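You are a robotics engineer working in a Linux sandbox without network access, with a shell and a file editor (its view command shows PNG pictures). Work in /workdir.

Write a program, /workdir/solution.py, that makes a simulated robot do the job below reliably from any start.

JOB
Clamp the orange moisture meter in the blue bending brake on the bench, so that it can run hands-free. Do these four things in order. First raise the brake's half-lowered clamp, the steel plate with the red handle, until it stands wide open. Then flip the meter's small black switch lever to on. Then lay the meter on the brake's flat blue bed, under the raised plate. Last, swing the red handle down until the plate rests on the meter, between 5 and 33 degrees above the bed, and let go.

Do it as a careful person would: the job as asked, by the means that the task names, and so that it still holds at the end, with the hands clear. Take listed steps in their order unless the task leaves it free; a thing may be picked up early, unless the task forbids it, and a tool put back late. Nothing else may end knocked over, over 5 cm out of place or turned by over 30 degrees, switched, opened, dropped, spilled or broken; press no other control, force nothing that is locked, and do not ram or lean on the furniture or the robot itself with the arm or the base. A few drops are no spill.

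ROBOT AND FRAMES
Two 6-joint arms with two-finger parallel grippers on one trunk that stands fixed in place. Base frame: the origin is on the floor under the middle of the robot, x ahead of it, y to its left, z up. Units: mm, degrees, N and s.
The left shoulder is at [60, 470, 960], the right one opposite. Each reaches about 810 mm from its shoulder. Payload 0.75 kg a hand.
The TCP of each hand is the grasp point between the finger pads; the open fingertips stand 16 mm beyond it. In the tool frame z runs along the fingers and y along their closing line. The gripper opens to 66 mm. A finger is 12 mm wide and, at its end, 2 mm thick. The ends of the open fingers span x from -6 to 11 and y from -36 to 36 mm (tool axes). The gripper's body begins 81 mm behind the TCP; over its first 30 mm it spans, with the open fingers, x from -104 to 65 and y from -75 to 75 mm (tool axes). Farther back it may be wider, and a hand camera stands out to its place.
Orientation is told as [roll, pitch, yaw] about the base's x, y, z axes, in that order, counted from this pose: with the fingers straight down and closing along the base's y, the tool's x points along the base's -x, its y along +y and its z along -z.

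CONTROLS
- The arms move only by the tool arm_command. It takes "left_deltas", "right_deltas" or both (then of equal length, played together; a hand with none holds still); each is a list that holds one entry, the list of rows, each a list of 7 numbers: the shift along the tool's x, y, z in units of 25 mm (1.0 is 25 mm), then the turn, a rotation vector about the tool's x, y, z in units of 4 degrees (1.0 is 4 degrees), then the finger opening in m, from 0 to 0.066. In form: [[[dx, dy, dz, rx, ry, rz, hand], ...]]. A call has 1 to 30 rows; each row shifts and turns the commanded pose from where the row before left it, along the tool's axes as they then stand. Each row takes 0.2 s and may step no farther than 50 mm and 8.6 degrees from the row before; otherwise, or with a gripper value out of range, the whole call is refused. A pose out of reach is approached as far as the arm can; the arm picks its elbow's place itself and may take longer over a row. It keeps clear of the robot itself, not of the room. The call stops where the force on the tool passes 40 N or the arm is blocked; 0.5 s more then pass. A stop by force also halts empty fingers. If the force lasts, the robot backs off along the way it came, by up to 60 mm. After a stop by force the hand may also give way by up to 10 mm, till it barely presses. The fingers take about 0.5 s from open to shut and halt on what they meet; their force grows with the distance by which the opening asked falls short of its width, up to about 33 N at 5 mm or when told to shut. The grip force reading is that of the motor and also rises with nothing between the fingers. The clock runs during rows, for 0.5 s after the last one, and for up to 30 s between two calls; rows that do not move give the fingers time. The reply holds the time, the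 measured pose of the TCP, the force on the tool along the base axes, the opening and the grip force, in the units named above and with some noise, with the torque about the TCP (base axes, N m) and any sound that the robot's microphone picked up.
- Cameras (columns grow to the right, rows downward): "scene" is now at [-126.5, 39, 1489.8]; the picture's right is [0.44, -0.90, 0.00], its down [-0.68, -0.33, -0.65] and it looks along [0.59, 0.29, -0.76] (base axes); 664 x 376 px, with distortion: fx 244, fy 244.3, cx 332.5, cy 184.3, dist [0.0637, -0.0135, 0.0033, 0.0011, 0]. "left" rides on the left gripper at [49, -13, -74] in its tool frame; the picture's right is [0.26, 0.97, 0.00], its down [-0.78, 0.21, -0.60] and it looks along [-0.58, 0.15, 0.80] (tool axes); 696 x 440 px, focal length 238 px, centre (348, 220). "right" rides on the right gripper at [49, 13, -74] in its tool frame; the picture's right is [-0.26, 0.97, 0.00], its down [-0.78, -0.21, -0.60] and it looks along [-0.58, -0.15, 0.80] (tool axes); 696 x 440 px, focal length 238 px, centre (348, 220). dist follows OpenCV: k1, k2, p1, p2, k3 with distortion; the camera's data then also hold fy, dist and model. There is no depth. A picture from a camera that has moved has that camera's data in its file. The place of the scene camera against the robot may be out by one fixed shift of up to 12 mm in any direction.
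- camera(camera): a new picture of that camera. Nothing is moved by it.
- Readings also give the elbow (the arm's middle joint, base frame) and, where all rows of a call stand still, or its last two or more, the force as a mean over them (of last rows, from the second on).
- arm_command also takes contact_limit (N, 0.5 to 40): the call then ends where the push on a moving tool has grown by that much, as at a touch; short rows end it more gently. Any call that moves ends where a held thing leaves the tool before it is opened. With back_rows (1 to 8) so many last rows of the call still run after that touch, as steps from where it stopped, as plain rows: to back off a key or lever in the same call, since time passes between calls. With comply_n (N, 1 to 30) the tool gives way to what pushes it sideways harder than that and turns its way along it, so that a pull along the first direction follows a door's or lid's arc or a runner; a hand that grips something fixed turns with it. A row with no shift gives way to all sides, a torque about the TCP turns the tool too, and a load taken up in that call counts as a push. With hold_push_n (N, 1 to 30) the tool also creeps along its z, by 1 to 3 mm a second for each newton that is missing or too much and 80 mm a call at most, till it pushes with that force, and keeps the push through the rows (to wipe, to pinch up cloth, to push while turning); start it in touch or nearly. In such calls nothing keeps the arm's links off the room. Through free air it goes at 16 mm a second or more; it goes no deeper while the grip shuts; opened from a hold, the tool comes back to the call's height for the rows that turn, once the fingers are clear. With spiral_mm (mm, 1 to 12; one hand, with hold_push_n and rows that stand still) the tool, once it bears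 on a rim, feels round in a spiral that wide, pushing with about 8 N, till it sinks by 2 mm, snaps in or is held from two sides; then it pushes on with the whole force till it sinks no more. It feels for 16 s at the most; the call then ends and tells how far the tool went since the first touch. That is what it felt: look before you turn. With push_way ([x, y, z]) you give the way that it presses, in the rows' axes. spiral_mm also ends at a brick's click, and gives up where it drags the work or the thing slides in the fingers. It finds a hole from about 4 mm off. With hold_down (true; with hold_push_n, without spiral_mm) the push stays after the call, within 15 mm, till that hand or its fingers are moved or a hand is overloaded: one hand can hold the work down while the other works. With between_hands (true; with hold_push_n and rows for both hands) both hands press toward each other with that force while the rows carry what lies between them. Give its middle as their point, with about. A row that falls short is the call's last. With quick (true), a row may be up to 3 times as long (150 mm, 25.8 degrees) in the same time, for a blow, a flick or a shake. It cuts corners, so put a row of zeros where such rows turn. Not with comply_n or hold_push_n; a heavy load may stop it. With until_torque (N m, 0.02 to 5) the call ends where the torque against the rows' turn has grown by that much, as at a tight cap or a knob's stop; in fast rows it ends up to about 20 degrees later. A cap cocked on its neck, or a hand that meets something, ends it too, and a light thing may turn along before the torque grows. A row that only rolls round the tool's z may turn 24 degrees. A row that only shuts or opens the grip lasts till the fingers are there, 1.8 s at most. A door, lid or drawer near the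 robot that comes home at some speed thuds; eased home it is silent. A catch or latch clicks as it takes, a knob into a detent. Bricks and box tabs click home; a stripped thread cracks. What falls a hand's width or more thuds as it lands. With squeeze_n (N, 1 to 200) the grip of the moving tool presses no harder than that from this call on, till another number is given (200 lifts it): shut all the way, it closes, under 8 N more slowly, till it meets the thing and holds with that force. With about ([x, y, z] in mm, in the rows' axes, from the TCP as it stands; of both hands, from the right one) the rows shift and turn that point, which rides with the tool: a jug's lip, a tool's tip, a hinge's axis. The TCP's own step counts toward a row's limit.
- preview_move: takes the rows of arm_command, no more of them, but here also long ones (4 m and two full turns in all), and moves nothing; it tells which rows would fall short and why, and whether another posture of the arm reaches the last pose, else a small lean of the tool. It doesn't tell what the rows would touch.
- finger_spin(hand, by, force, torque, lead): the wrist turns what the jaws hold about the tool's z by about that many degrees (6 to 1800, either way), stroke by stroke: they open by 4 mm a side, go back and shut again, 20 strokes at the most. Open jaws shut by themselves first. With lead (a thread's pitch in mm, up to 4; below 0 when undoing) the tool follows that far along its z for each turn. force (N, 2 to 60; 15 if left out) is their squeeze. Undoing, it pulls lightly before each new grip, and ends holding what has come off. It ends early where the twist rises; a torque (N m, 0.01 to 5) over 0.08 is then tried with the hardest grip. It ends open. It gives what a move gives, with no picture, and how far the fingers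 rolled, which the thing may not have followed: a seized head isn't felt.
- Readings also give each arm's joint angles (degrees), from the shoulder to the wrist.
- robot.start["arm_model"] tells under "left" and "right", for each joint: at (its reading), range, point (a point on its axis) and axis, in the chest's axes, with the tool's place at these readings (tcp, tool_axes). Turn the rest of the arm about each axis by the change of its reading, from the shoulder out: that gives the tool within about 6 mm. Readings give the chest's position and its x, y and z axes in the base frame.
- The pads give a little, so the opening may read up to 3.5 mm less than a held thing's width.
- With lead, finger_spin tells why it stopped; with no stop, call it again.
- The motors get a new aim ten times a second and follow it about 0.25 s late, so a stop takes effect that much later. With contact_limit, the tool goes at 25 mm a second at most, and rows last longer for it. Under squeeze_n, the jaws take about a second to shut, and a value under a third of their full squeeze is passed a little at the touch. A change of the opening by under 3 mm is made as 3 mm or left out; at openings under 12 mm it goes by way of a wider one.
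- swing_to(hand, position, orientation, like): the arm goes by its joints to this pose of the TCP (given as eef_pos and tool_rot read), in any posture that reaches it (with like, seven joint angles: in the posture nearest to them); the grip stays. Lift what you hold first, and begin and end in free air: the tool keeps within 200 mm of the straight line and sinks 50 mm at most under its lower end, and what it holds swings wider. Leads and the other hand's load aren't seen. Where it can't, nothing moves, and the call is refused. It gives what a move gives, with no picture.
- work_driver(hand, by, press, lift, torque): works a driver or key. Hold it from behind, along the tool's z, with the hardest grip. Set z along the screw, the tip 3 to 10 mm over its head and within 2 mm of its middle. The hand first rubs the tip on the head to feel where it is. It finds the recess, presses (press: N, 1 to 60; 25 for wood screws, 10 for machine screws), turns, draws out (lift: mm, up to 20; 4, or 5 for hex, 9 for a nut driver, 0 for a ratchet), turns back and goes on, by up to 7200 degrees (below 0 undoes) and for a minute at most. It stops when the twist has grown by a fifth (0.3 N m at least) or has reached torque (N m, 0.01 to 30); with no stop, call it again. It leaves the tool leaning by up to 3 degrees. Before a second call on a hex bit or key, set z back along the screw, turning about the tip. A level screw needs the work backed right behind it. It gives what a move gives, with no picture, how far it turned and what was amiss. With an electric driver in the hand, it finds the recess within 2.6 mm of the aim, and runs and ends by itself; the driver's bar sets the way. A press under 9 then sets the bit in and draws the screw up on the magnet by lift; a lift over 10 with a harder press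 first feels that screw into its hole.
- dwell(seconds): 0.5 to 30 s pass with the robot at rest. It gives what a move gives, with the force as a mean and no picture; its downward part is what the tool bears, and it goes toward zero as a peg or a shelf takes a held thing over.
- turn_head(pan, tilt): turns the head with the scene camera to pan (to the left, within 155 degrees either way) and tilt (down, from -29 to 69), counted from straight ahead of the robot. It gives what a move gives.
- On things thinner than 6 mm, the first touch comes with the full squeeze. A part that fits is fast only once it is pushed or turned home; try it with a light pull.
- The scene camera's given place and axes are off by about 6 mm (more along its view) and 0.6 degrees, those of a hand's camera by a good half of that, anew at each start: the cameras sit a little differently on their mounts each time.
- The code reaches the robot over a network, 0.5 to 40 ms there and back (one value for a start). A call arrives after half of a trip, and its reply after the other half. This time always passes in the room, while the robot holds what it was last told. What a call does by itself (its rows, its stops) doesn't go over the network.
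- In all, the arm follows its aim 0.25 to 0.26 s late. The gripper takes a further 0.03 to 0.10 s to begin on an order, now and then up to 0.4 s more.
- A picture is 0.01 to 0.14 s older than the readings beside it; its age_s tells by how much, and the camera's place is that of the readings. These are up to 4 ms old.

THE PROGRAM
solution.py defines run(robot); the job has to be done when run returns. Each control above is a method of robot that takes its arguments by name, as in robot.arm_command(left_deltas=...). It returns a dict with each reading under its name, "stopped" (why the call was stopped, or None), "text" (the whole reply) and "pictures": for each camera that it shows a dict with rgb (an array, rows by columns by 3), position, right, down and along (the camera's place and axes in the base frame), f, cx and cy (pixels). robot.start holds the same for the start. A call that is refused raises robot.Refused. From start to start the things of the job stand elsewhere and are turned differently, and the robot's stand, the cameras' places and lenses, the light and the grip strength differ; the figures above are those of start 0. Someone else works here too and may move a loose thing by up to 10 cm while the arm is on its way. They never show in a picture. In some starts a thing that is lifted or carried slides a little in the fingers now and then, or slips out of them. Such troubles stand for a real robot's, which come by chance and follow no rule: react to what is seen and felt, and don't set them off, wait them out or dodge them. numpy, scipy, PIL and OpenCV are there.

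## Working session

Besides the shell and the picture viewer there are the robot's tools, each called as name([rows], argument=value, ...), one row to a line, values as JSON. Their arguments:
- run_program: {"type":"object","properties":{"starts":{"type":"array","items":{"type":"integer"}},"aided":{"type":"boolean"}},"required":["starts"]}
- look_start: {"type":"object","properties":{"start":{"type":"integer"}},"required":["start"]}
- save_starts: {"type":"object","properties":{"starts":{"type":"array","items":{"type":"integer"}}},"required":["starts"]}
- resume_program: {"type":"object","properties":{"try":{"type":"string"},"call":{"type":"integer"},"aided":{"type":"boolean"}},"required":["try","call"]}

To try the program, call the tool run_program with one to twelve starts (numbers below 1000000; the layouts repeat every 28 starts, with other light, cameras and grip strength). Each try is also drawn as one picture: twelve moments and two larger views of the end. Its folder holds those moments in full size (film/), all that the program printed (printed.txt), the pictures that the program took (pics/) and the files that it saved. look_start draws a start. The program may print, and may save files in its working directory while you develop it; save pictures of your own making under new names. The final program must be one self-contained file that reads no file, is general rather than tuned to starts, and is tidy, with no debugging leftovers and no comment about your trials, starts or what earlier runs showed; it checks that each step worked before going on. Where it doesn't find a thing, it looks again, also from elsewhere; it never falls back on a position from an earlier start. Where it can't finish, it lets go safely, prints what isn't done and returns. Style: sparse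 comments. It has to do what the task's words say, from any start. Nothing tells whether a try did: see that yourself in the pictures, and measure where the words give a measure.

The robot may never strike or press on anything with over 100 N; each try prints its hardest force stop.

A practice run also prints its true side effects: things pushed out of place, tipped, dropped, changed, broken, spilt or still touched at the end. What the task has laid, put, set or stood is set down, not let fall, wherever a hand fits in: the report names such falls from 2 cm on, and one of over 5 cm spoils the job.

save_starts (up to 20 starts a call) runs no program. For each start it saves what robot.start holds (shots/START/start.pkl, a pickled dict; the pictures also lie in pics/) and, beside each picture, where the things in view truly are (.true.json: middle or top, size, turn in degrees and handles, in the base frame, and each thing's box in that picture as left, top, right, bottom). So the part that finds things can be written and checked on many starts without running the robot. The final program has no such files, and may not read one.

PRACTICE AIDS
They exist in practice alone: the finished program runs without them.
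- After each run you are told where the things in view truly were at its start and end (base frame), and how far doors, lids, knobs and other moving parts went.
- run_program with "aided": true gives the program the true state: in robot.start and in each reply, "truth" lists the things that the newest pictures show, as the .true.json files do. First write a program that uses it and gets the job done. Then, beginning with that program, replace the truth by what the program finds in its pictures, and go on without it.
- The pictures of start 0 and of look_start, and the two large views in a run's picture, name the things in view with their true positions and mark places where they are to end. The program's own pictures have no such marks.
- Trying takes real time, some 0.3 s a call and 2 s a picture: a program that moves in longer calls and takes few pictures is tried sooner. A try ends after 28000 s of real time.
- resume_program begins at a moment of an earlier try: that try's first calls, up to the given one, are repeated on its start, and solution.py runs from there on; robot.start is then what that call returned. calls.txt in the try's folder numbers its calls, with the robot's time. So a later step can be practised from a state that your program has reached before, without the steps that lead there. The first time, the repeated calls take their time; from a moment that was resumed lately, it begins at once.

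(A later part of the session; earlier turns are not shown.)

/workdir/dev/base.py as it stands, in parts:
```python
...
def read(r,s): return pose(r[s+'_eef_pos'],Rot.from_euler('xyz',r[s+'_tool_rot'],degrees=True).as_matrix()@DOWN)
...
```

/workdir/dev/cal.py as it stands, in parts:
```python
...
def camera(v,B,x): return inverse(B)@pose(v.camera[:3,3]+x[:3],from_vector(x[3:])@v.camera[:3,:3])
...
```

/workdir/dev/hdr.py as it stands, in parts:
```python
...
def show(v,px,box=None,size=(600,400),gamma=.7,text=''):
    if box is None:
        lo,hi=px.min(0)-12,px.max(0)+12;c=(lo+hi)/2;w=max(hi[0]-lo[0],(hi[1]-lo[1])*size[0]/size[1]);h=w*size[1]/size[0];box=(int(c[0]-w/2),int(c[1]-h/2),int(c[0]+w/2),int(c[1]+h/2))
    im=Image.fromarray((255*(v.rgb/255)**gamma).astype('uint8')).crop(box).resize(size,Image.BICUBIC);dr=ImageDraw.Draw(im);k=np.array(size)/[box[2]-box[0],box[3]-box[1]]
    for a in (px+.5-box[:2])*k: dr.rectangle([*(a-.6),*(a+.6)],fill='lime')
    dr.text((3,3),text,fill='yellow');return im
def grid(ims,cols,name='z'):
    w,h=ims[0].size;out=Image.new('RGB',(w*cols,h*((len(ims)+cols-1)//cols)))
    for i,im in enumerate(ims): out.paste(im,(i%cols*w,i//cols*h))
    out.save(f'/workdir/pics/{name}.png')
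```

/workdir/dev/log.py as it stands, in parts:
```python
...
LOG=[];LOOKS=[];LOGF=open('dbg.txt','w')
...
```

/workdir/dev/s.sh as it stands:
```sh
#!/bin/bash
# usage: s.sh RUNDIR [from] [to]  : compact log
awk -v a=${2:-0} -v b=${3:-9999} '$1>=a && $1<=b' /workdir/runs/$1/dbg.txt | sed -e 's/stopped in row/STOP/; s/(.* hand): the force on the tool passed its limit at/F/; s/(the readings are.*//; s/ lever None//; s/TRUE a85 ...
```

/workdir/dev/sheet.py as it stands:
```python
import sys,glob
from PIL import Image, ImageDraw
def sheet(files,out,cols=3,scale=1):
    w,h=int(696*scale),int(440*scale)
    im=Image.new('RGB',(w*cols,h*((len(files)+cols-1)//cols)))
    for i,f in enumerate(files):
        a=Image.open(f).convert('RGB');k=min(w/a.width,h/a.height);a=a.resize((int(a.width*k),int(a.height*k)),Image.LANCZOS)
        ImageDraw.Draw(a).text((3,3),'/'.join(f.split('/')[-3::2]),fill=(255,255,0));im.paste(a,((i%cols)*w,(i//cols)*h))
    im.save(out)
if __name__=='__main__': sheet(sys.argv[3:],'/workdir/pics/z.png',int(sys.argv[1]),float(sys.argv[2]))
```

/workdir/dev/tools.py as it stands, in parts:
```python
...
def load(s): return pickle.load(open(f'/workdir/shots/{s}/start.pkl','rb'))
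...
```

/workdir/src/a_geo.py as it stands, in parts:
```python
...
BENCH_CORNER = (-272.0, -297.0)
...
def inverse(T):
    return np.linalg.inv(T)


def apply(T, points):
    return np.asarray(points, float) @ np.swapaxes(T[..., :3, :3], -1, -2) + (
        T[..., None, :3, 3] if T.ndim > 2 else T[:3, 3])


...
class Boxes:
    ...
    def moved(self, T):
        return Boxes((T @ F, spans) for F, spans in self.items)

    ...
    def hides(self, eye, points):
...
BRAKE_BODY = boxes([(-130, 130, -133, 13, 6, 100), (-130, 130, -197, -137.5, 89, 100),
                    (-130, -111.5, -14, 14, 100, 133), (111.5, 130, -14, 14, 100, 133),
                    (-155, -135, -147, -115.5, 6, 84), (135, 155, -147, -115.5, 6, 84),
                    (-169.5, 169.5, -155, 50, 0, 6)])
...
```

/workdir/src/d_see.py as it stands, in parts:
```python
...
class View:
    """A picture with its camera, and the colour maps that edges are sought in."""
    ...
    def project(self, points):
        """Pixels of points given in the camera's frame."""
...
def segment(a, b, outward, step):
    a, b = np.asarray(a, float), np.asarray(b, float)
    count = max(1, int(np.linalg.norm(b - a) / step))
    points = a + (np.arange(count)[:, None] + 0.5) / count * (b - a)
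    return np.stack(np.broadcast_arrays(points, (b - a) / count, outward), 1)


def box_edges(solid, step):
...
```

```bash
cd /workdir && for s in 2 3 8 9; do echo "#### $s"; dev/s.sh 009_start$s | grep -E '==|!!|STOP|heard|SURVEY' | grep -v -E 'take|let_go' | cut -c1-150 | head -40; done
```

```text
#### 2
0 == find_meter
1 SURVEY True a34.8 (-175.8,-228.8,0.0|161.1) TRUE a35.0 TRUE (-173.8,-230.9,0.0|160.0) tilt0 sw-25
1 == swing 85.0
15 l n 21 t 38.7 at [ 477. 245.3 1070. ] F [ 3 2 -1] o 12.0 STOP 19 F 40 N (the reading stopped in row 19 (left hand)=the force on the tool passed its
23 SURVEY True a73.7 (-175.3,-228.9,0.0|161.1) TRUE a74.2 TRUE (-173.8,-230.9,0.0|160.0) tilt0 sw-25
23 == swing 85.0
44 SURVEY True a84.6 (-174.9,-229.2,0.0|160.9) TRUE (-173.8,-230.9,0.0|160.0) tilt0 sw-25
44 == carry right g-2 t-30 c-1 (-230.0,-205.0,0.0|-180.0)
65 == flip right g36 t-40 c-1 g-10 t28 c+1
83 l n 17 t 152.3 at [339.5 67.6 918.7] F [-13 26 2] o 0.0 heard=click
91 == carry left g-14 t0 c-1 (-200.0,-225.0,0.0|-120.0)
115 == carry left g-10 t50 c+1 (-40.0,-136.0,100.0|-60.0)
141 == swing 17.0
161 SURVEY False a18.5 (-35.4,-133.5,100.0|-59.8) TRUE a18.6 TRUE (-36.6,-134.2,100.0|-60.0) tilt0 sw25
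#### 3
0 == find_meter
1 SURVEY True a35.6 (-195.1,-232.9,0.0|-91.1) TRUE a35.0 TRUE (-196.5,-232.9,0.0|-91.0) tilt0 sw-25
1 == swing 85.0
23 SURVEY True a85.5 (-194.4,-233.3,0.0|-90.9) TRUE (-196.5,-232.9,0.0|-91.0) tilt0 sw-25
23 == carry right g-2 t0 c-1 (-230.0,-225.0,0.0|15.0)
28 !! carry Trouble("the meter isn't where it was")
30 == find_meter
31 SURVEY True a85.5 (-120.0,-253.7,0.0|-92.6) TRUE (-122.5,-251.8,0.0|-92.0) tilt0 sw-25
31 == carry left g-22 t30 c+1 (-200.0,-225.0,0.0|-135.0)
59 == flip right g36 t-30 c-1 g-12 t37 c+1
86 l n 3 t 168.4 at [349.1 18.8 912.6] F [-15 26 2] o 0.0 heard=click
94 == carry left g-10 t30 c+1 (-185.0,-225.0,0.0|-120.0)
118 == carry left g-10 t50 c+1 (-40.0,-136.0,100.0|-60.0)
145 == swing 17.0
165 SURVEY False a18.8 (-37.2,-133.3,100.0|-59.8) TRUE a18.7 TRUE (-38.6,-134.2,100.0|-60.0) tilt0 sw25
#### 8
0 == find_meter
1 SURVEY True a34.5 (-146.9,-253.3,0.0|82.1) TRUE a35.0 TRUE (-146.5,-253.8,0.0|83.0) tilt0 sw-25
1 == swing 85.0
14 l n 1 t 33.6 at [ 487.3 269.2 1067.9] F [ 1 4 -3] o 11.7 STOP 1 F 40 N (the readings stopped in row 1 (left hand)=the force on the tool passed its 
22 SURVEY True a84.6 (-146.7,-253.6,0.0|82.2) TRUE (-146.5,-253.8,0.0|83.0) tilt0 sw-25
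22 == flip left g22 t-30 c-1 g-7 t23 c+1
42 !! flip Trouble("the meter isn't where it was")
48 == find_meter
49 SURVEY True a84.6 (-144.6,-256.8,0.0|82.4) TRUE (-144.5,-256.8,0.0|83.0) tilt0 sw-25
49 == flip left g22 t-30 c-1 g-7 t23 c+1
64 !! flip Trouble("the meter isn't where it was")
70 == find_meter
71 SURVEY True a84.7 (-143.1,-258.5,0.0|82.2) TRUE (-143.5,-258.8,0.0|83.0) tilt0 sw-25
71 == flip left g22 t-30 c-1 g-7 t19 c+1
94 !! flip Trouble("the meter isn't where it was")
100 == find_meter
101 SURVEY True a84.7 (-142.1,-258.4,0.0|81.9) TRUE (-142.6,-258.9,0.0|82.0) tilt0 sw-25
101 == flip left g22 t-30 c-1 g-7 t19 c+1
128 r n 4 t 262.2 at [458.7 -32.3 925.1] F [24 14 -2] o 0.0 heard=click
136 == carry left g10 t-20 c-1 (-230.0,-165.0,0.0|165.0)
164 == carry left g-2 t0 c-1 (-200.0,-225.0,0.0|-105.0)
187 == carry left g-10 t44 c+1 (-50.0,-136.0,100.0|-60.0)
213 == swing 16.5
232 SURVEY False a17.5 (-45.3,-141.2,100.0|-59.5) TRUE a17.8 TRUE (-48.6,-137.2,100.0|-60.0) tilt0 sw25
#### 9
0 == find_meter
1 SURVEY True a35.2 (-192.8,-236.1,0.0|-10.9) TRUE a35.0 TRUE (-192.0,-237.4,0.0|-9.0) tilt0 sw-25
1 == swing 85.0
23 SURVEY True a84.8 (-191.9,-236.1,0.0|-10.4) TRUE (-192.0,-237.4,0.0|-9.0) tilt0 sw-25
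23 == carry right g2 t10 c+1 (-230.0,-225.0,0.0|15.0)
42 == flip left g22 t-30 c-1 g-15 t50 c+1
60 r n 13 t 115.4 at [351. -42.8 915.4] F [-10 -23 6] o 0.0 heard=click
67 == carry right g-10 t55 c+1 (-20.0,-136.0,100.0|-30.0)
85 r n 11 t 159.3 at [360.4 -7.1 932.2] F [-3 -2 0] o 0.0 STOP 6 (right hand): the held thing left the tool; the commanded pose is now the stopped in 
85 !! carry Trouble('the meter slipped out of the fingers')
88 == find_meter
89 SURVEY True a84.8 (-213.2,-222.0,0.0|10.6) TRUE (-213.6,-221.4,0.0|12.0) tilt0 sw25
89 == carry right g-10 t55 c+1 (-20.0,-136.0,100.0|-30.0)
101 r n 15 t 190.7 at [406.5 22.7 988.6] F [-2 -3 2] o 56.2 STOP 15 F 40 N (the readin stopped in row 15 (right hand)=the force on the tool passed its
103 r n 22 t 192.5 at [409.2 28.2 998.1] F [5 6 1] o 57.6 STOP 6 F 42 N (the reading stopped in row 6 (right hand)=the force on the tool passed its li
114 == swing 19.0
135 l n 2 t 261.7 at [ 483.1 145.1 1009.7] F [ 2 12 -4] o 11.6 heard=click, thud
136 l n 2 t 262.6 at [ 483.2 144.9 1009.5] F [ 1 11 -2] o 11.4 heard=thud
144 SURVEY False a0.1 (-20.0,-136.0,100.0|-30.0) TRUE a0.0 TRUE (146.6,-422.2,-860.0|-79.0) tilt0
144 == swing 19.0
155 l n 11 t 301.9 at [ 481.2 145.4 1015. ] F [ 4 3 -1] o 13.6 STOP 8 F 40 N (the readings stopped in row 8 (left hand)=the force on the tool passed i
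163 SURVEY False a-0.3 (-20.0,-136.0,100.0|-30.0) TRUE a0.0 TRUE (146.6,-422.2,-860.0|-79.0) tilt0
163 == swing 19.0
175 l n 11 t 342.6 at [ 480.2 144.9 1012.9] F [ 1 8 -2] o 14.4 STOP 11 F 40 N (the reading stopped in row 11 (left hand)=the force on the tool passed 
183 SURVEY False a-0.1 (-20.0,-136.0,100.0|-30.0) TRUE a0.0 TRUE (146.6,-422.2,-860.0|-79.0) tilt0
```

```bash
cd /workdir && dev/s.sh 009_start8 22 135 | grep -E 'LOOK|==|!!|o 0.0' | cut -c1-210 | head -60; r=runs/009_start1; python3 dev/sheet.py 2 0.9 $r/fit_064_right.jpg $r/fit_127_right.jpg $r/fit_132_right.jpg $r/fit_071_right.jpg
```

```text
22 == flip left g22 t-30 c-1 g-7 t23 c+1
22 == take left g22 t-30 c-1
25 LOOK l [ 4.3 2.1 -0. -0.5 0.5 1.1] br 98/0.69 me 120/0.81 di 59/0.89 a84.6 (-147.4,-256.5,0.0|83.3) tcp [ 7.2 51.8 90.7] t-31 lever -24 TRUE (-146.5,-253.8,0.0|83.0) tilt0 sw-25
30 LOOK l [-0.1 0.8 -0.8 -0.5 -0.3 -0.3] br 51/0.73 me 141/0.84 di 83/0.75 a84.6 (-147.3,-256.7,0.0|83.1) tcp [-0.9 33.4 45.3] t-31 lever -27 TRUE (-146.5,-253.8,0.0|83.0) tilt0 sw-25
33 LOOK l [ 1.1 -0.6 -0.6 0.1 -0.9 0.5] br 21/0.74 me 123/0.72 di 89/0.54 a84.6 (-145.8,-259.0,0.0|83.3) tcp [-0.2 21.2 19. ] t-31 lever -22 TRUE (-146.5,-255.8,0.0|83.0) tilt0 sw-25
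37 LOOK r [ 0.5 13.6 -5.4 4.2 1. -2.8] br 135/0.55 me 77/0.47 di 26/0.71 a84.6 (-149.6,-248.0,0.0|82.9) tcp [ -61.2 -101.1 92.9] t21 TRUE (-145.5,-256.8,0.0|83.0) tilt0 sw-25
42 LOOK r [-2.3 4.8 6.6 -0.6 -0.3 -0.2] br 129/0.55 me 55/0.63 di 36/0.80 a84.6 (-152.7,-243.7,0.0|82.8) tcp [-26.6 -76.8 79.4] t22 lever -26 TRUE (-145.5,-256.8,0.0|83.0) tilt0 sw-25
42 !! flip Trouble("the meter isn't where it was")
48 == find_meter
49 == flip left g22 t-30 c-1 g-7 t23 c+1
49 == take left g22 t-30 c-1
52 LOOK l [-0.6 -0.1 1. 0.2 1. 0. ] br 92/0.67 me 113/0.87 di 62/0.90 a84.6 (-144.8,-259.7,0.0|83.4) tcp [ 8.2 58.6 86.2] t-29 lever -27 TRUE (-144.5,-256.8,0.0|83.0) tilt0 sw-25
57 LOOK l [-0.5 -0. -0.4 -0.1 -0.4 -0.3] br 49/0.71 me 141/0.82 di 85/0.76 a84.6 (-145.3,-260.4,0.0|83.1) tcp [ 1.3 35.3 43.4] t-30 lever -25 TRUE (-144.5,-256.8,0.0|83.0) tilt0 sw-25
60 LOOK l [-0.1 2.1 -0.3 -0.2 -0.4 -0.5] br 15/0.65 me 121/0.70 di 92/0.53 a84.6 (-145.3,-259.2,0.0|82.3) tcp [-0.1 20.5 20.3] t-31 lever -22 TRUE (-144.5,-257.8,0.0|83.0) tilt0 sw-25
64 LOOK r [ 5.3 3.5 -2.7 -1.4 -0.1 -0. ] br 115/0.56 me 76/0.47 di 26/0.85 a84.6 (-145.0,-243.1,0.0|82.1) tcp [ -73.3 -103.5 100.7] t22 lever -24 TRUE (-143.5,-258.8,0.0|83.0) tilt0 sw-25
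64 !! flip Trouble("the meter isn't where it was")
70 == find_meter
71 == flip left g22 t-30 c-1 g-7 t19 c+1
71 == take left g22 t-30 c-1
74 LOOK l [ 1.1 -1.6 1. 0.1 1. 0.8] br 92/0.71 me 117/0.80 di 60/0.89 a84.7 (-143.2,-261.1,0.0|82.9) tcp [ 3.2 57. 90.3] t-30 lever -24 TRUE (-143.5,-258.8,0.0|83.0) tilt0 sw-25
79 LOOK l [ 0.2 0.9 -0.4 -0.5 -0.4 0. ] br 57/0.76 me 139/0.85 di 83/0.76 a84.7 (-142.7,-260.8,0.0|83.1) tcp [-0.5 34.9 46. ] t-30 lever -27 TRUE (-143.5,-258.8,0.0|83.0) tilt0 sw-25
85 LOOK l [-0.2 0.5 -0.4 -0.4 -0.6 -0.2] br 15/0.75 me 121/0.73 di 90/0.51 a84.7 (-142.8,-259.6,0.0|82.4) tcp [-0.3 21.6 19.8] t-30 lever -23 TRUE (-143.6,-257.9,0.0|82.0) tilt0 sw-25
89 LOOK r [ 0.6 -4.3 2.8 0.2 -0.7 0.5] br 15/0.27 me 83/0.49 di 28/0.92 a84.7 (-145.1,-246.6,0.0|82.9) tcp [-72.1 -91.2 118.5] t18 lever -25 TRUE (-142.6,-258.9,0.0|82.0) tilt0 sw-25
94 LOOK r [-2.4 3.7 3.6 -0.7 -0.1 -0.5] br 78/0.44 me 97/0.67 di 38/0.88 a84.7 (-146.9,-244.9,0.0|81.9) tcp [-21.9 -75.4 77.1] t18 lever -24 TRUE (-142.6,-258.9,0.0|82.0) tilt0 sw-25
94 !! flip Trouble("the meter isn't where it was")
100 == find_meter
101 == flip left g22 t-30 c-1 g-7 t19 c+1
101 == take left g22 t-30 c-1
104 LOOK l [-0.1 -1.6 0.7 1. 1. 0.1] br 85/0.72 me 110/0.88 di 64/0.89 a84.7 (-142.4,-261.1,0.0|82.7) tcp [ 3. 58.3 82.6] t-29 lever -27 TRUE (-142.6,-258.9,0.0|82.0) tilt0 sw-25
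109 LOOK l [ 0. 0.3 -0.6 -0.3 -0.8 -0. ] br 46/0.71 me 141/0.85 di 85/0.76 a84.7 (-142.0,-261.4,0.0|82.7) tcp [-0.4 36.6 43.1] t-31 lever -26 TRUE (-142.6,-258.9,0.0|82.0) tilt0 sw-25
112 LOOK l [ 0.1 0.1 -0. -0. -0.3 0.1] br 7/0.70 me 122/0.72 di 90/0.55 a84.7 (-141.7,-263.7,0.0|82.8) tcp [-0. 21.4 21.3] t-30 lever -23 TRUE (-142.5,-260.8,0.0|83.0) tilt0 sw-25
116 LOOK r [ 2. -5.1 -2.7 -1.7 0.5 0.6] br 0/0.00 me 86/0.49 di 31/0.95 a84.7 (-144.5,-256.0,0.0|81.8) tcp [-64.4 -97.1 106.2] t21 lever -25 TRUE (-141.6,-261.9,0.0|82.0) tilt0 sw-25
121 LOOK r [-0.7 0.3 1.6 0.2 0.2 0.4] br 12/0.65 me 61/0.74 di 40/0.93 a84.7 (-146.0,-255.7,0.0|82.4) tcp [-24.4 -72.6 78.5] t19 lever -25 TRUE (-141.6,-261.9,0.0|82.0) tilt0 sw-25
122 r n 5 t 250.2 at [500.8 -47.6 940.6] F [24 13 0] o 0.0 
123 r n 4 t 251.5 at [495.5 -34.9 921.7] F [-2 -2 5] o 0.0 
124 r n 2 t 252.4 at [495.2 -34.6 914.1] F [-25 -15 -2] o 0.0 
125 r n 2 t 253.4 at [493.3 -30.1 918.7] F [ 4 2 -7] o 0.0 
126 r n 2 t 254.3 at [494. -31.5 920.1] F [ 4 3 -7] o 0.0 
127 r n 30 t 260.8 at [469.6 -35.5 926.1] F [27 14 -1] o 0.0 
128 r n 4 t 262.2 at [458.7 -32.3 925.1] F [24 14 -2] o 0.0 heard=click
129 r n 20 t 266.7 at [509.3 -62.9 961.5] F [ 8 5 -6] o 0.0 
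131 LOOK r [ 2.9 4.8 0.7 1.3 -0.7 -0.8] br 118/0.53 me 51/0.75 di 35/0.93 a84.7 (-143.4,-250.0,0.0|81.7) tcp [-39.3 -83.7 104.2] t18 lever 24 TRUE (-142.6,-263.9,0.0|82.0) tilt0 sw25
133 == let_go left
```

View /workdir/pics/z.png

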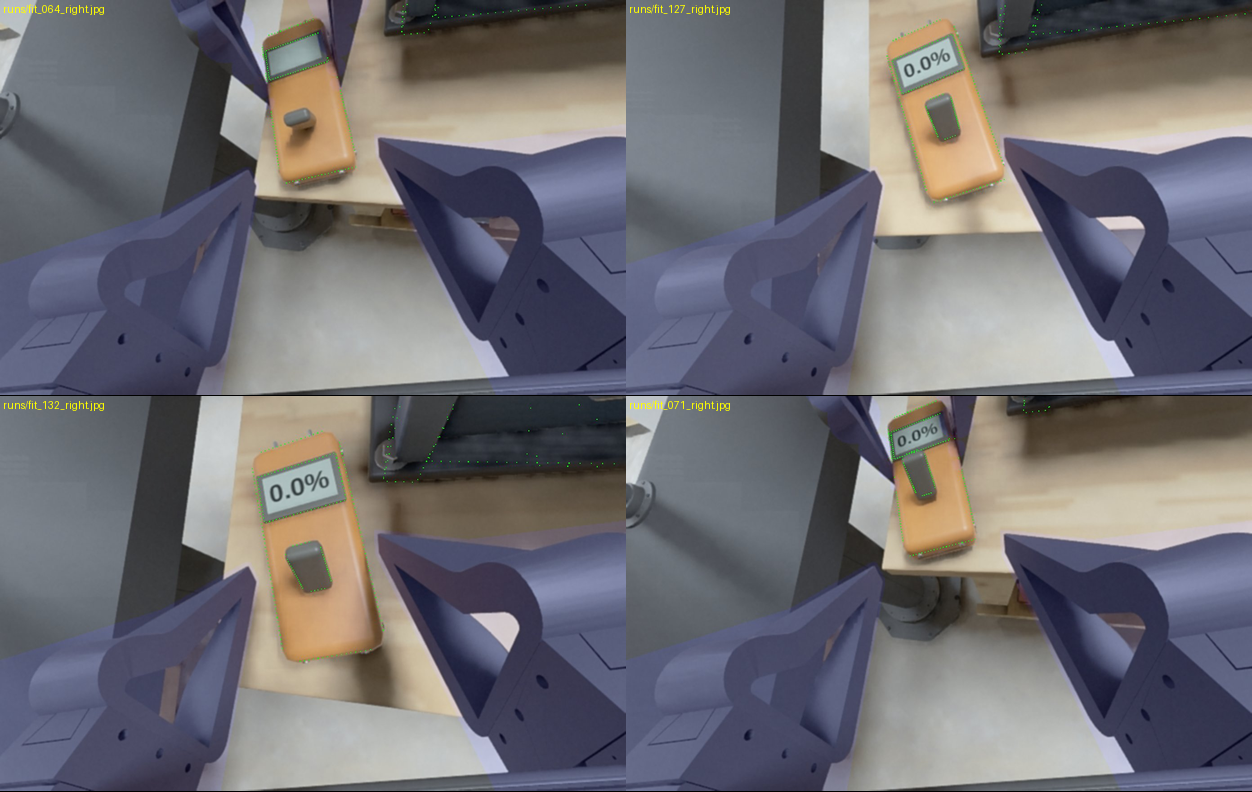

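```bash
cd /workdir && cat dev/hdr.py dev/jl.py; ls runs/009_start3/pics | head -8; cat runs/009_start3/pics/$(ls runs/009_start3/pics | grep json | sed -n 5p) | head -c 600; ls shots | wc -l; python3 - <<'E'
import pickle,numpy as np
for r,a,b in (('009_start3',76,90),('009_start8',124,131),('009_start2',80,86),('009_start1',66,70)):
    L=pickle.load(open(f'/workdir/runs/{r}/log.pkl','rb'))
    print(r)
    for i in range(a-1,b):
        n,kw,x=L[i]
        T={t['name']:t for t in x.get('truth') or []}
        sw=T.get('moisture meter power switch',{}).get('now');m=T.get('moisture meter',{})
        print(i+1,n,x.get('heard'),sw,m.get('centre'),x.get('left_eef_pos'),x.get('left_force'),x.get('right_eef_pos'),x.get('right_force'))
E
```

```text
import glob,pickle,sys,time,json
for f in sorted(glob.glob('/workdir/src/[a-z]_*.py')): exec(compile(open(f).read(),f,'exec'))
from tools import load,truth,loadpic,zoom,Image,ImageDraw
from scipy.optimize import least_squares
np.set_printoptions(precision=1,suppress=True,linewidth=170)
def readpose(r,s): return pose(r[s+'_eef_pos'],Rotation.from_euler('xyz',r[s+'_tool_rot'],degrees=True).as_matrix()@DOWN)
def show(v,px,box=None,size=(600,400),gamma=.7,text=''):
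    if box is None:
        lo,hi=px.min(0)-12,px.max(0)+12;c=(lo+hi)/2;w=max(hi[0]-lo[0],(hi[1]-lo[1])*size[0]/size[1]);h=w*size[1]/size[0];box=(int(c[0]-w/2),int(c[1]-h/2),int(c[0]+w/2),int(c[1]+h/2))
    im=Image.fromarray((255*(v.rgb/255)**gamma).astype('uint8')).crop(box).resize(size,Image.BICUBIC);dr=ImageDraw.Draw(im);k=np.array(size)/[box[2]-box[0],box[3]-box[1]]
    for a in (px+.5-box[:2])*k: dr.rectangle([*(a-.6),*(a+.6)],fill='lime')
    dr.text((3,3),text,fill='yellow');return im
def grid(ims,cols,name='z'):
    w,h=ims[0].size;out=Image.new('RGB',(w*cols,h*((len(ims)+cols-1)//cols)))
    for i,im in enumerate(ims): out.paste(im,(i%cols*w,i//cols*h))
    out.save(f'/workdir/pics/{name}.png')
exec(open('hdr.py').read())
np.set_printoptions(precision=2,suppress=True,linewidth=200)
def joints(run,st):
    d=load(st);LOG=pickle.load(open(f'../runs/{run}/log.pkl','rb'));K={s:Kinematics(d,s) for s in SIDES};C={s:readpose(d,s) for s in SIDES};out=[]
    for i,(n,kw,r) in enumerate(LOG):
        if n!='arm_command': continue
        s='left' if 'left_deltas' in kw else 'right';A=[K[s].solve(C[s])[0]]
        for row in kw[s+'_deltas'][0]: C[s]=C[s]@pose(np.array(row[:3])*25,from_vector(np.array(row[3:6])*4));A.append(K[s].solve(C[s])[0])
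        q=np.delete(r[s+'_joint angles'],2)
        if r['stopped']: C[s]=readpose(r,s)
        out.append((i+1,s,np.array(A),q,r))
    return out
if __name__=='__main__':
  for i,s,A,q,r in joints(sys.argv[1],int(sys.argv[2])): print(i,s[0],len(A)-1,r['time_s'],'q',q.round(1),'last',A[-1]-A[-2],'lag',q-A[-1])
000_left.json
000_left.png
000_right.json
000_right.png
000_scene.json
000_scene.png
001_scene.json
001_scene.png
{"position": [321.4, 168.7, 1126.0], "right": [0.3683, -0.5801, 0.7265], "down": [-0.4888, -0.7856, -0.3794], "along": [0.7909, -0.2153, -0.5729], "f": 238.1, "cx": 348.0, "cy": 220.0, "age_s": 0.034}28
009_start3
76 camera None -0.0 [380.0, 8.0, 874.0] None None None None
77 arm_command None -0.0 [380.0, 8.0, 874.0] [311.6, 57.2, 943.6] [-5.3, 12.4, 2.7] [400.0, -11.3, 877.6] [-2.3, -3.2, 1.7]
78 arm_command None -0.0 [380.0, 8.0, 874.0] [304.9, 51.3, 943.8] [1.3, -5.0, 4.4] [400.0, -11.3, 877.6] [-1.7, -3.1, 3.1]
79 arm_command None -0.0 [380.0, 8.0, 874.0] [303.5, 53.9, 941.8] [2.8, -6.0, 0.3] [400.0, -11.3, 877.6] [-1.7, -2.8, 3.1]
80 camera None -0.0 [380.0, 8.0, 874.0] None None None None
81 arm_command None -0.0 [380.0, 8.0, 874.0] [302.6, 55.1, 939.5] [2.0, -0.4, -1.2] [400.0, -11.3, 877.6] [-1.5, -2.0, 2.8]
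82 arm_command None -0.0 [380.0, 8.0, 874.0] [318.9, 45.1, 921.9] [-5.7, 12.5, 2.4] [400.0, -11.2, 877.7] [-1.8, -2.4, 2.0]
83 arm_command None 3.3 [394.0, -2.0, 875.0] [342.6, 22.5, 913.6] [-15.0, 26.4, 0.2] [413.8, -21.5, 877.8] [5.2, -7.9, 5.0]
84 arm_command None 4.1 [397.0, -4.0, 874.0] [345.5, 20.5, 913.0] [-15.7, 28.5, 0.5] [415.9, -23.8, 877.9] [6.9, -8.1, 5.1]
85 arm_command None 19.7 [398.0, -4.0, 874.0] [348.3, 17.3, 914.7] [-15.4, 24.6, 2.2] [417.2, -24.5, 877.8] [6.6, -7.9, 5.4]
86 arm_command click 50.0 [395.0, -3.0, 874.0] [350.8, 13.4, 917.2] [-15.1, 25.8, 2.3] [414.6, -22.4, 877.9] [6.1, -8.2, 2.9]
87 arm_command None 50.0 [381.0, 8.0, 875.0] [288.3, 58.4, 949.8] [6.3, -14.7, -3.6] [400.5, -11.3, 877.8] [-0.5, -1.4, 3.3]
88 arm_command None 50.0 [381.0, 8.0, 875.0] [287.1, 59.9, 949.2] [2.7, -4.7, -6.2] [400.5, -11.2, 877.8] [0.2, -0.9, 2.9]
89 camera None 50.0 [381.0, 8.0, 875.0] None None None None
90 arm_command None 50.0 [381.0, 8.0, 875.0] [226.7, 354.5, 1197.2] [3.2, -5.2, 9.7] [400.5, -11.2, 877.8] [-1.1, -1.3, 1.9]
009_start8
124 arm_command None -0.0 [422.0, -26.0, 874.0] [410.3, -19.1, 879.4] [-2.4, 1.1, 7.0] [492.2, -51.1, 910.3] [-24.8, -15.0, -2.5]
125 arm_command None -0.0 [422.0, -27.0, 874.0] [410.3, -19.1, 879.4] [-1.4, 2.0, 7.2] [490.3, -46.6, 914.9] [4.0, 1.9, -6.8]
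126 arm_command None -0.0 [422.0, -27.0, 874.0] [410.4, -19.1, 879.4] [-1.7, 1.1, 7.3] [491.0, -48.0, 916.3] [3.7, 3.3, -6.9]
127 arm_command None 24.9 [420.0, -28.0, 874.0] [408.1, -20.6, 879.4] [-2.7, 1.9, 7.0] [466.6, -52.0, 922.3] [27.0, 14.5, -0.7]
128 arm_command click 49.4 [420.0, -28.0, 874.0] [408.2, -20.6, 879.4] [-2.8, 0.8, 6.2] [455.7, -48.8, 921.3] [23.7, 14.3, -1.9]
129 arm_command None 49.6 [421.0, -28.0, 874.0] [408.4, -20.6, 879.4] [-2.2, 1.4, 8.0] [506.3, -79.4, 957.7] [7.6, 5.0, -6.5]
130 arm_command None 49.6 [421.0, -28.0, 874.0] [408.4, -20.6, 879.4] [-1.6, 1.5, 6.6] [506.6, -79.9, 961.2] [23.2, 13.5, 0.5]
131 camera None 49.6 [421.0, -28.0, 874.0] None None None None
009_start2
80 camera None -0.0 [346.0, 28.0, 874.0] None None None None
81 arm_command None -0.0 [346.0, 28.0, 874.0] [336.4, 109.8, 935.7] [6.4, -6.9, 1.6] [344.9, -2.6, 877.5] [-5.1, -6.3, 5.7]
82 arm_command None -0.0 [347.0, 28.0, 874.0] [340.4, 97.0, 916.1] [-0.3, 2.3, 4.4] [345.1, -2.5, 877.5] [-3.9, -5.6, 5.2]
83 arm_command click 50.0 [352.0, 24.0, 874.0] [343.9, 64.1, 915.4] [-13.1, 26.5, 1.9] [350.6, -5.8, 877.3] [-1.3, -8.6, 8.1]
84 arm_command None 50.0 [351.0, 26.0, 874.0] [328.3, 117.4, 951.9] [11.0, -12.5, -2.6] [349.4, -4.7, 877.6] [-1.2, -4.0, 5.3]
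85 arm_command None 50.0 [351.0, 26.0, 874.0] [328.1, 119.1, 951.5] [7.3, -10.0, -2.2] [349.3, -4.5, 877.6] [-1.0, -3.5, 5.4]
86 camera None 50.0 [351.0, 26.0, 874.0] None None None None
009_start1
66 arm_command None -0.0 [342.0, -28.0, 874.0] [334.3, -18.1, 882.2] [0.2, 0.6, 9.3] [362.8, -99.7, 910.4] [3.5, 0.5, 6.0]
67 arm_command None 23.9 [342.0, -28.0, 874.0] [334.3, -17.8, 882.3] [-0.5, 3.1, 12.0] [364.8, -75.9, 904.5] [-4.1, -18.5, 1.0]
68 arm_command click 50.0 [339.0, -29.0, 874.0] [331.6, -19.3, 882.1] [-1.9, 1.8, 9.9] [359.3, -65.9, 908.5] [-7.5, -15.5, 1.8]
69 arm_command None 50.0 [339.0, -29.0, 874.0] [331.6, -19.4, 882.1] [-1.0, 1.2, 9.9] [374.9, -137.3, 929.5] [-1.3, 1.2, -8.9]
70 arm_command None 50.0 [339.0, -29.0, 874.0] [331.6, -19.5, 882.1] [-0.3, 1.5, 9.4] [375.5, -137.1, 930.7] [-0.3, 2.7, -8.9]
```

```bash
cd /workdir/dev && cat tools.py | head -40; cat > lk.py <<'E'
exec(open('/workdir/dev/hdr.py').read())
import os,re
def looks(run):
    d=f'/workdir/runs/{run}';LOG=pickle.load(open(d+'/log.pkl','rb'));L=pickle.load(open(d+'/looks.pkl','rb'))
    cams=[i+1 for i,x in enumerate(LOG) if x[0]=='camera'];files=sorted(f for f in glob.glob(d+'/pics/*.png') if not os.path.basename(f).startswith('000'))
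    assert len(cams)==len(files),(len(cams),len(files))
    out=[]
    for i,side,cam,meter,clear,brake,angle,blocked,sw,*rest in L:
        f=files[cams.index(i)];T={t['name']:t for t in LOG[i-1][2].get('truth') or []}
        out.append(dict(run=run,i=i,side=side,cam=cam,meter=meter,clear=clear,brake=brake,angle=angle,blocked=blocked,file=f,T=T))
    return out
def view_of(l):
    p=json.load(open(l['file'][:-4]+'.json'));p['rgb']=np.array(Image.open(l['file']).convert('RGB'));v=View(p);v.camera=l['cam']
    v.blocked=np.unpackbits(l['blocked'])[:v.blocked.size].reshape(v.blocked.shape);return v
RUNS=['008_start0']+['009_start%d'%s for s in(1,2,3,8,9)]
E
cat > t.py <<'E'
exec(open('lk.py').read())
A=[l for r in RUNS for l in looks(r)];print(len(A))
x0,y0=BENCH_CORNER
E=np.concatenate([segment((x0,y0,0),(300,y0,0),[0,-1,0],8),segment((x0,y0,0),(x0,100,0),[-1,0,0],8),box_edges(BRAKE_BODY,5)])[:,0]
ims=[]
for r,i in (('008_start0',24),('008_start0',104),('009_start1',26),('009_start1',123),('009_start8',25),('009_start9',91)):
    l=[l for l in A if l['run']==r and l['i']==i][0];v=view_of(l);P=apply(l['brake'],E);c=apply(inverse(v.camera),P);ok=(c[:,2]>25)&~BRAKE_BODY.moved(l['brake']).hides(v.camera[:3,3],P)
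    ims.append(show(v,v.project(c[ok]),(0,0,696,440),(870,550),text=f'{r} {i}'))
grid(ims,2)
E
python3 t.py
```

```text
import numpy as np, cv2, json, pickle
from PIL import Image, ImageDraw
def load(s): return pickle.load(open(f'/workdir/shots/{s}/start.pkl','rb'))
def truth(s):
    T={}
    for c in ['left','right','scene']:
        for t in json.load(open(f'/workdir/shots/{s}/pics/000_{c}.true.json'))['things']: T[t['name']]=t
    return T
def loadpic(path):
    p=json.load(open(path[:-4]+'.json')); p['rgb']=np.array(Image.open(path).convert('RGB')); return p
def KD(p): return np.array([[p['f'],0,p['cx']],[0,p.get('fy',p['f']),p['cy']],[0,0,1.]]), np.array(p.get('dist',[0]*5),float)
def RC(p): return np.array([p['right'],p['down'],p['along']],float).T, np.array(p['position'],float)
def proj(p,X):
    R,c=RC(p);K,D=KD(p);X=(np.atleast_2d(np.array(X,float))-c)@R
    return cv2.projectPoints(X,np.zeros(3),np.zeros(3),K,D)[0][:,0]
def ray(p,uv):
    R,c=RC(p);K,D=KD(p);n=cv2.undistortPoints(np.array(uv,float).reshape(-1,1,2),K,D)[:,0]
    return c,np.c_[n,np.ones(len(n))]@R.T
def hit(p,uv,ax,val):
    c,d=ray(p,uv);t=(val-c[ax])/d[:,ax];return c+d*t[:,None]
def zoom(rgb,box,k,grid=20):
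    x0,y0,x1,y1=box
    im=Image.fromarray(rgb).crop(box).resize(((x1-x0)*k,(y1-y0)*k),Image.BICUBIC)
    d=ImageDraw.Draw(im)
    if grid:
        for x in range((x0//grid+1)*grid,x1,grid):
            d.text(((x-x0+.5)*k,0),str(x),fill=(255,255,0))
            for y in range((y0//grid+1)*grid,y1,grid):
                X,Y=(x-x0+.5)*k,(y-y0+.5)*k;d.line([X-3,Y,X+3,Y],fill=(0,255,0));d.line([X,Y-3,X,Y+3],fill=(0,255,0))
        for y in range((y0//grid+1)*grid,y1,grid): d.text((0,(y-y0+.5)*k),str(y),fill=(255,255,0))
    return im
268
```

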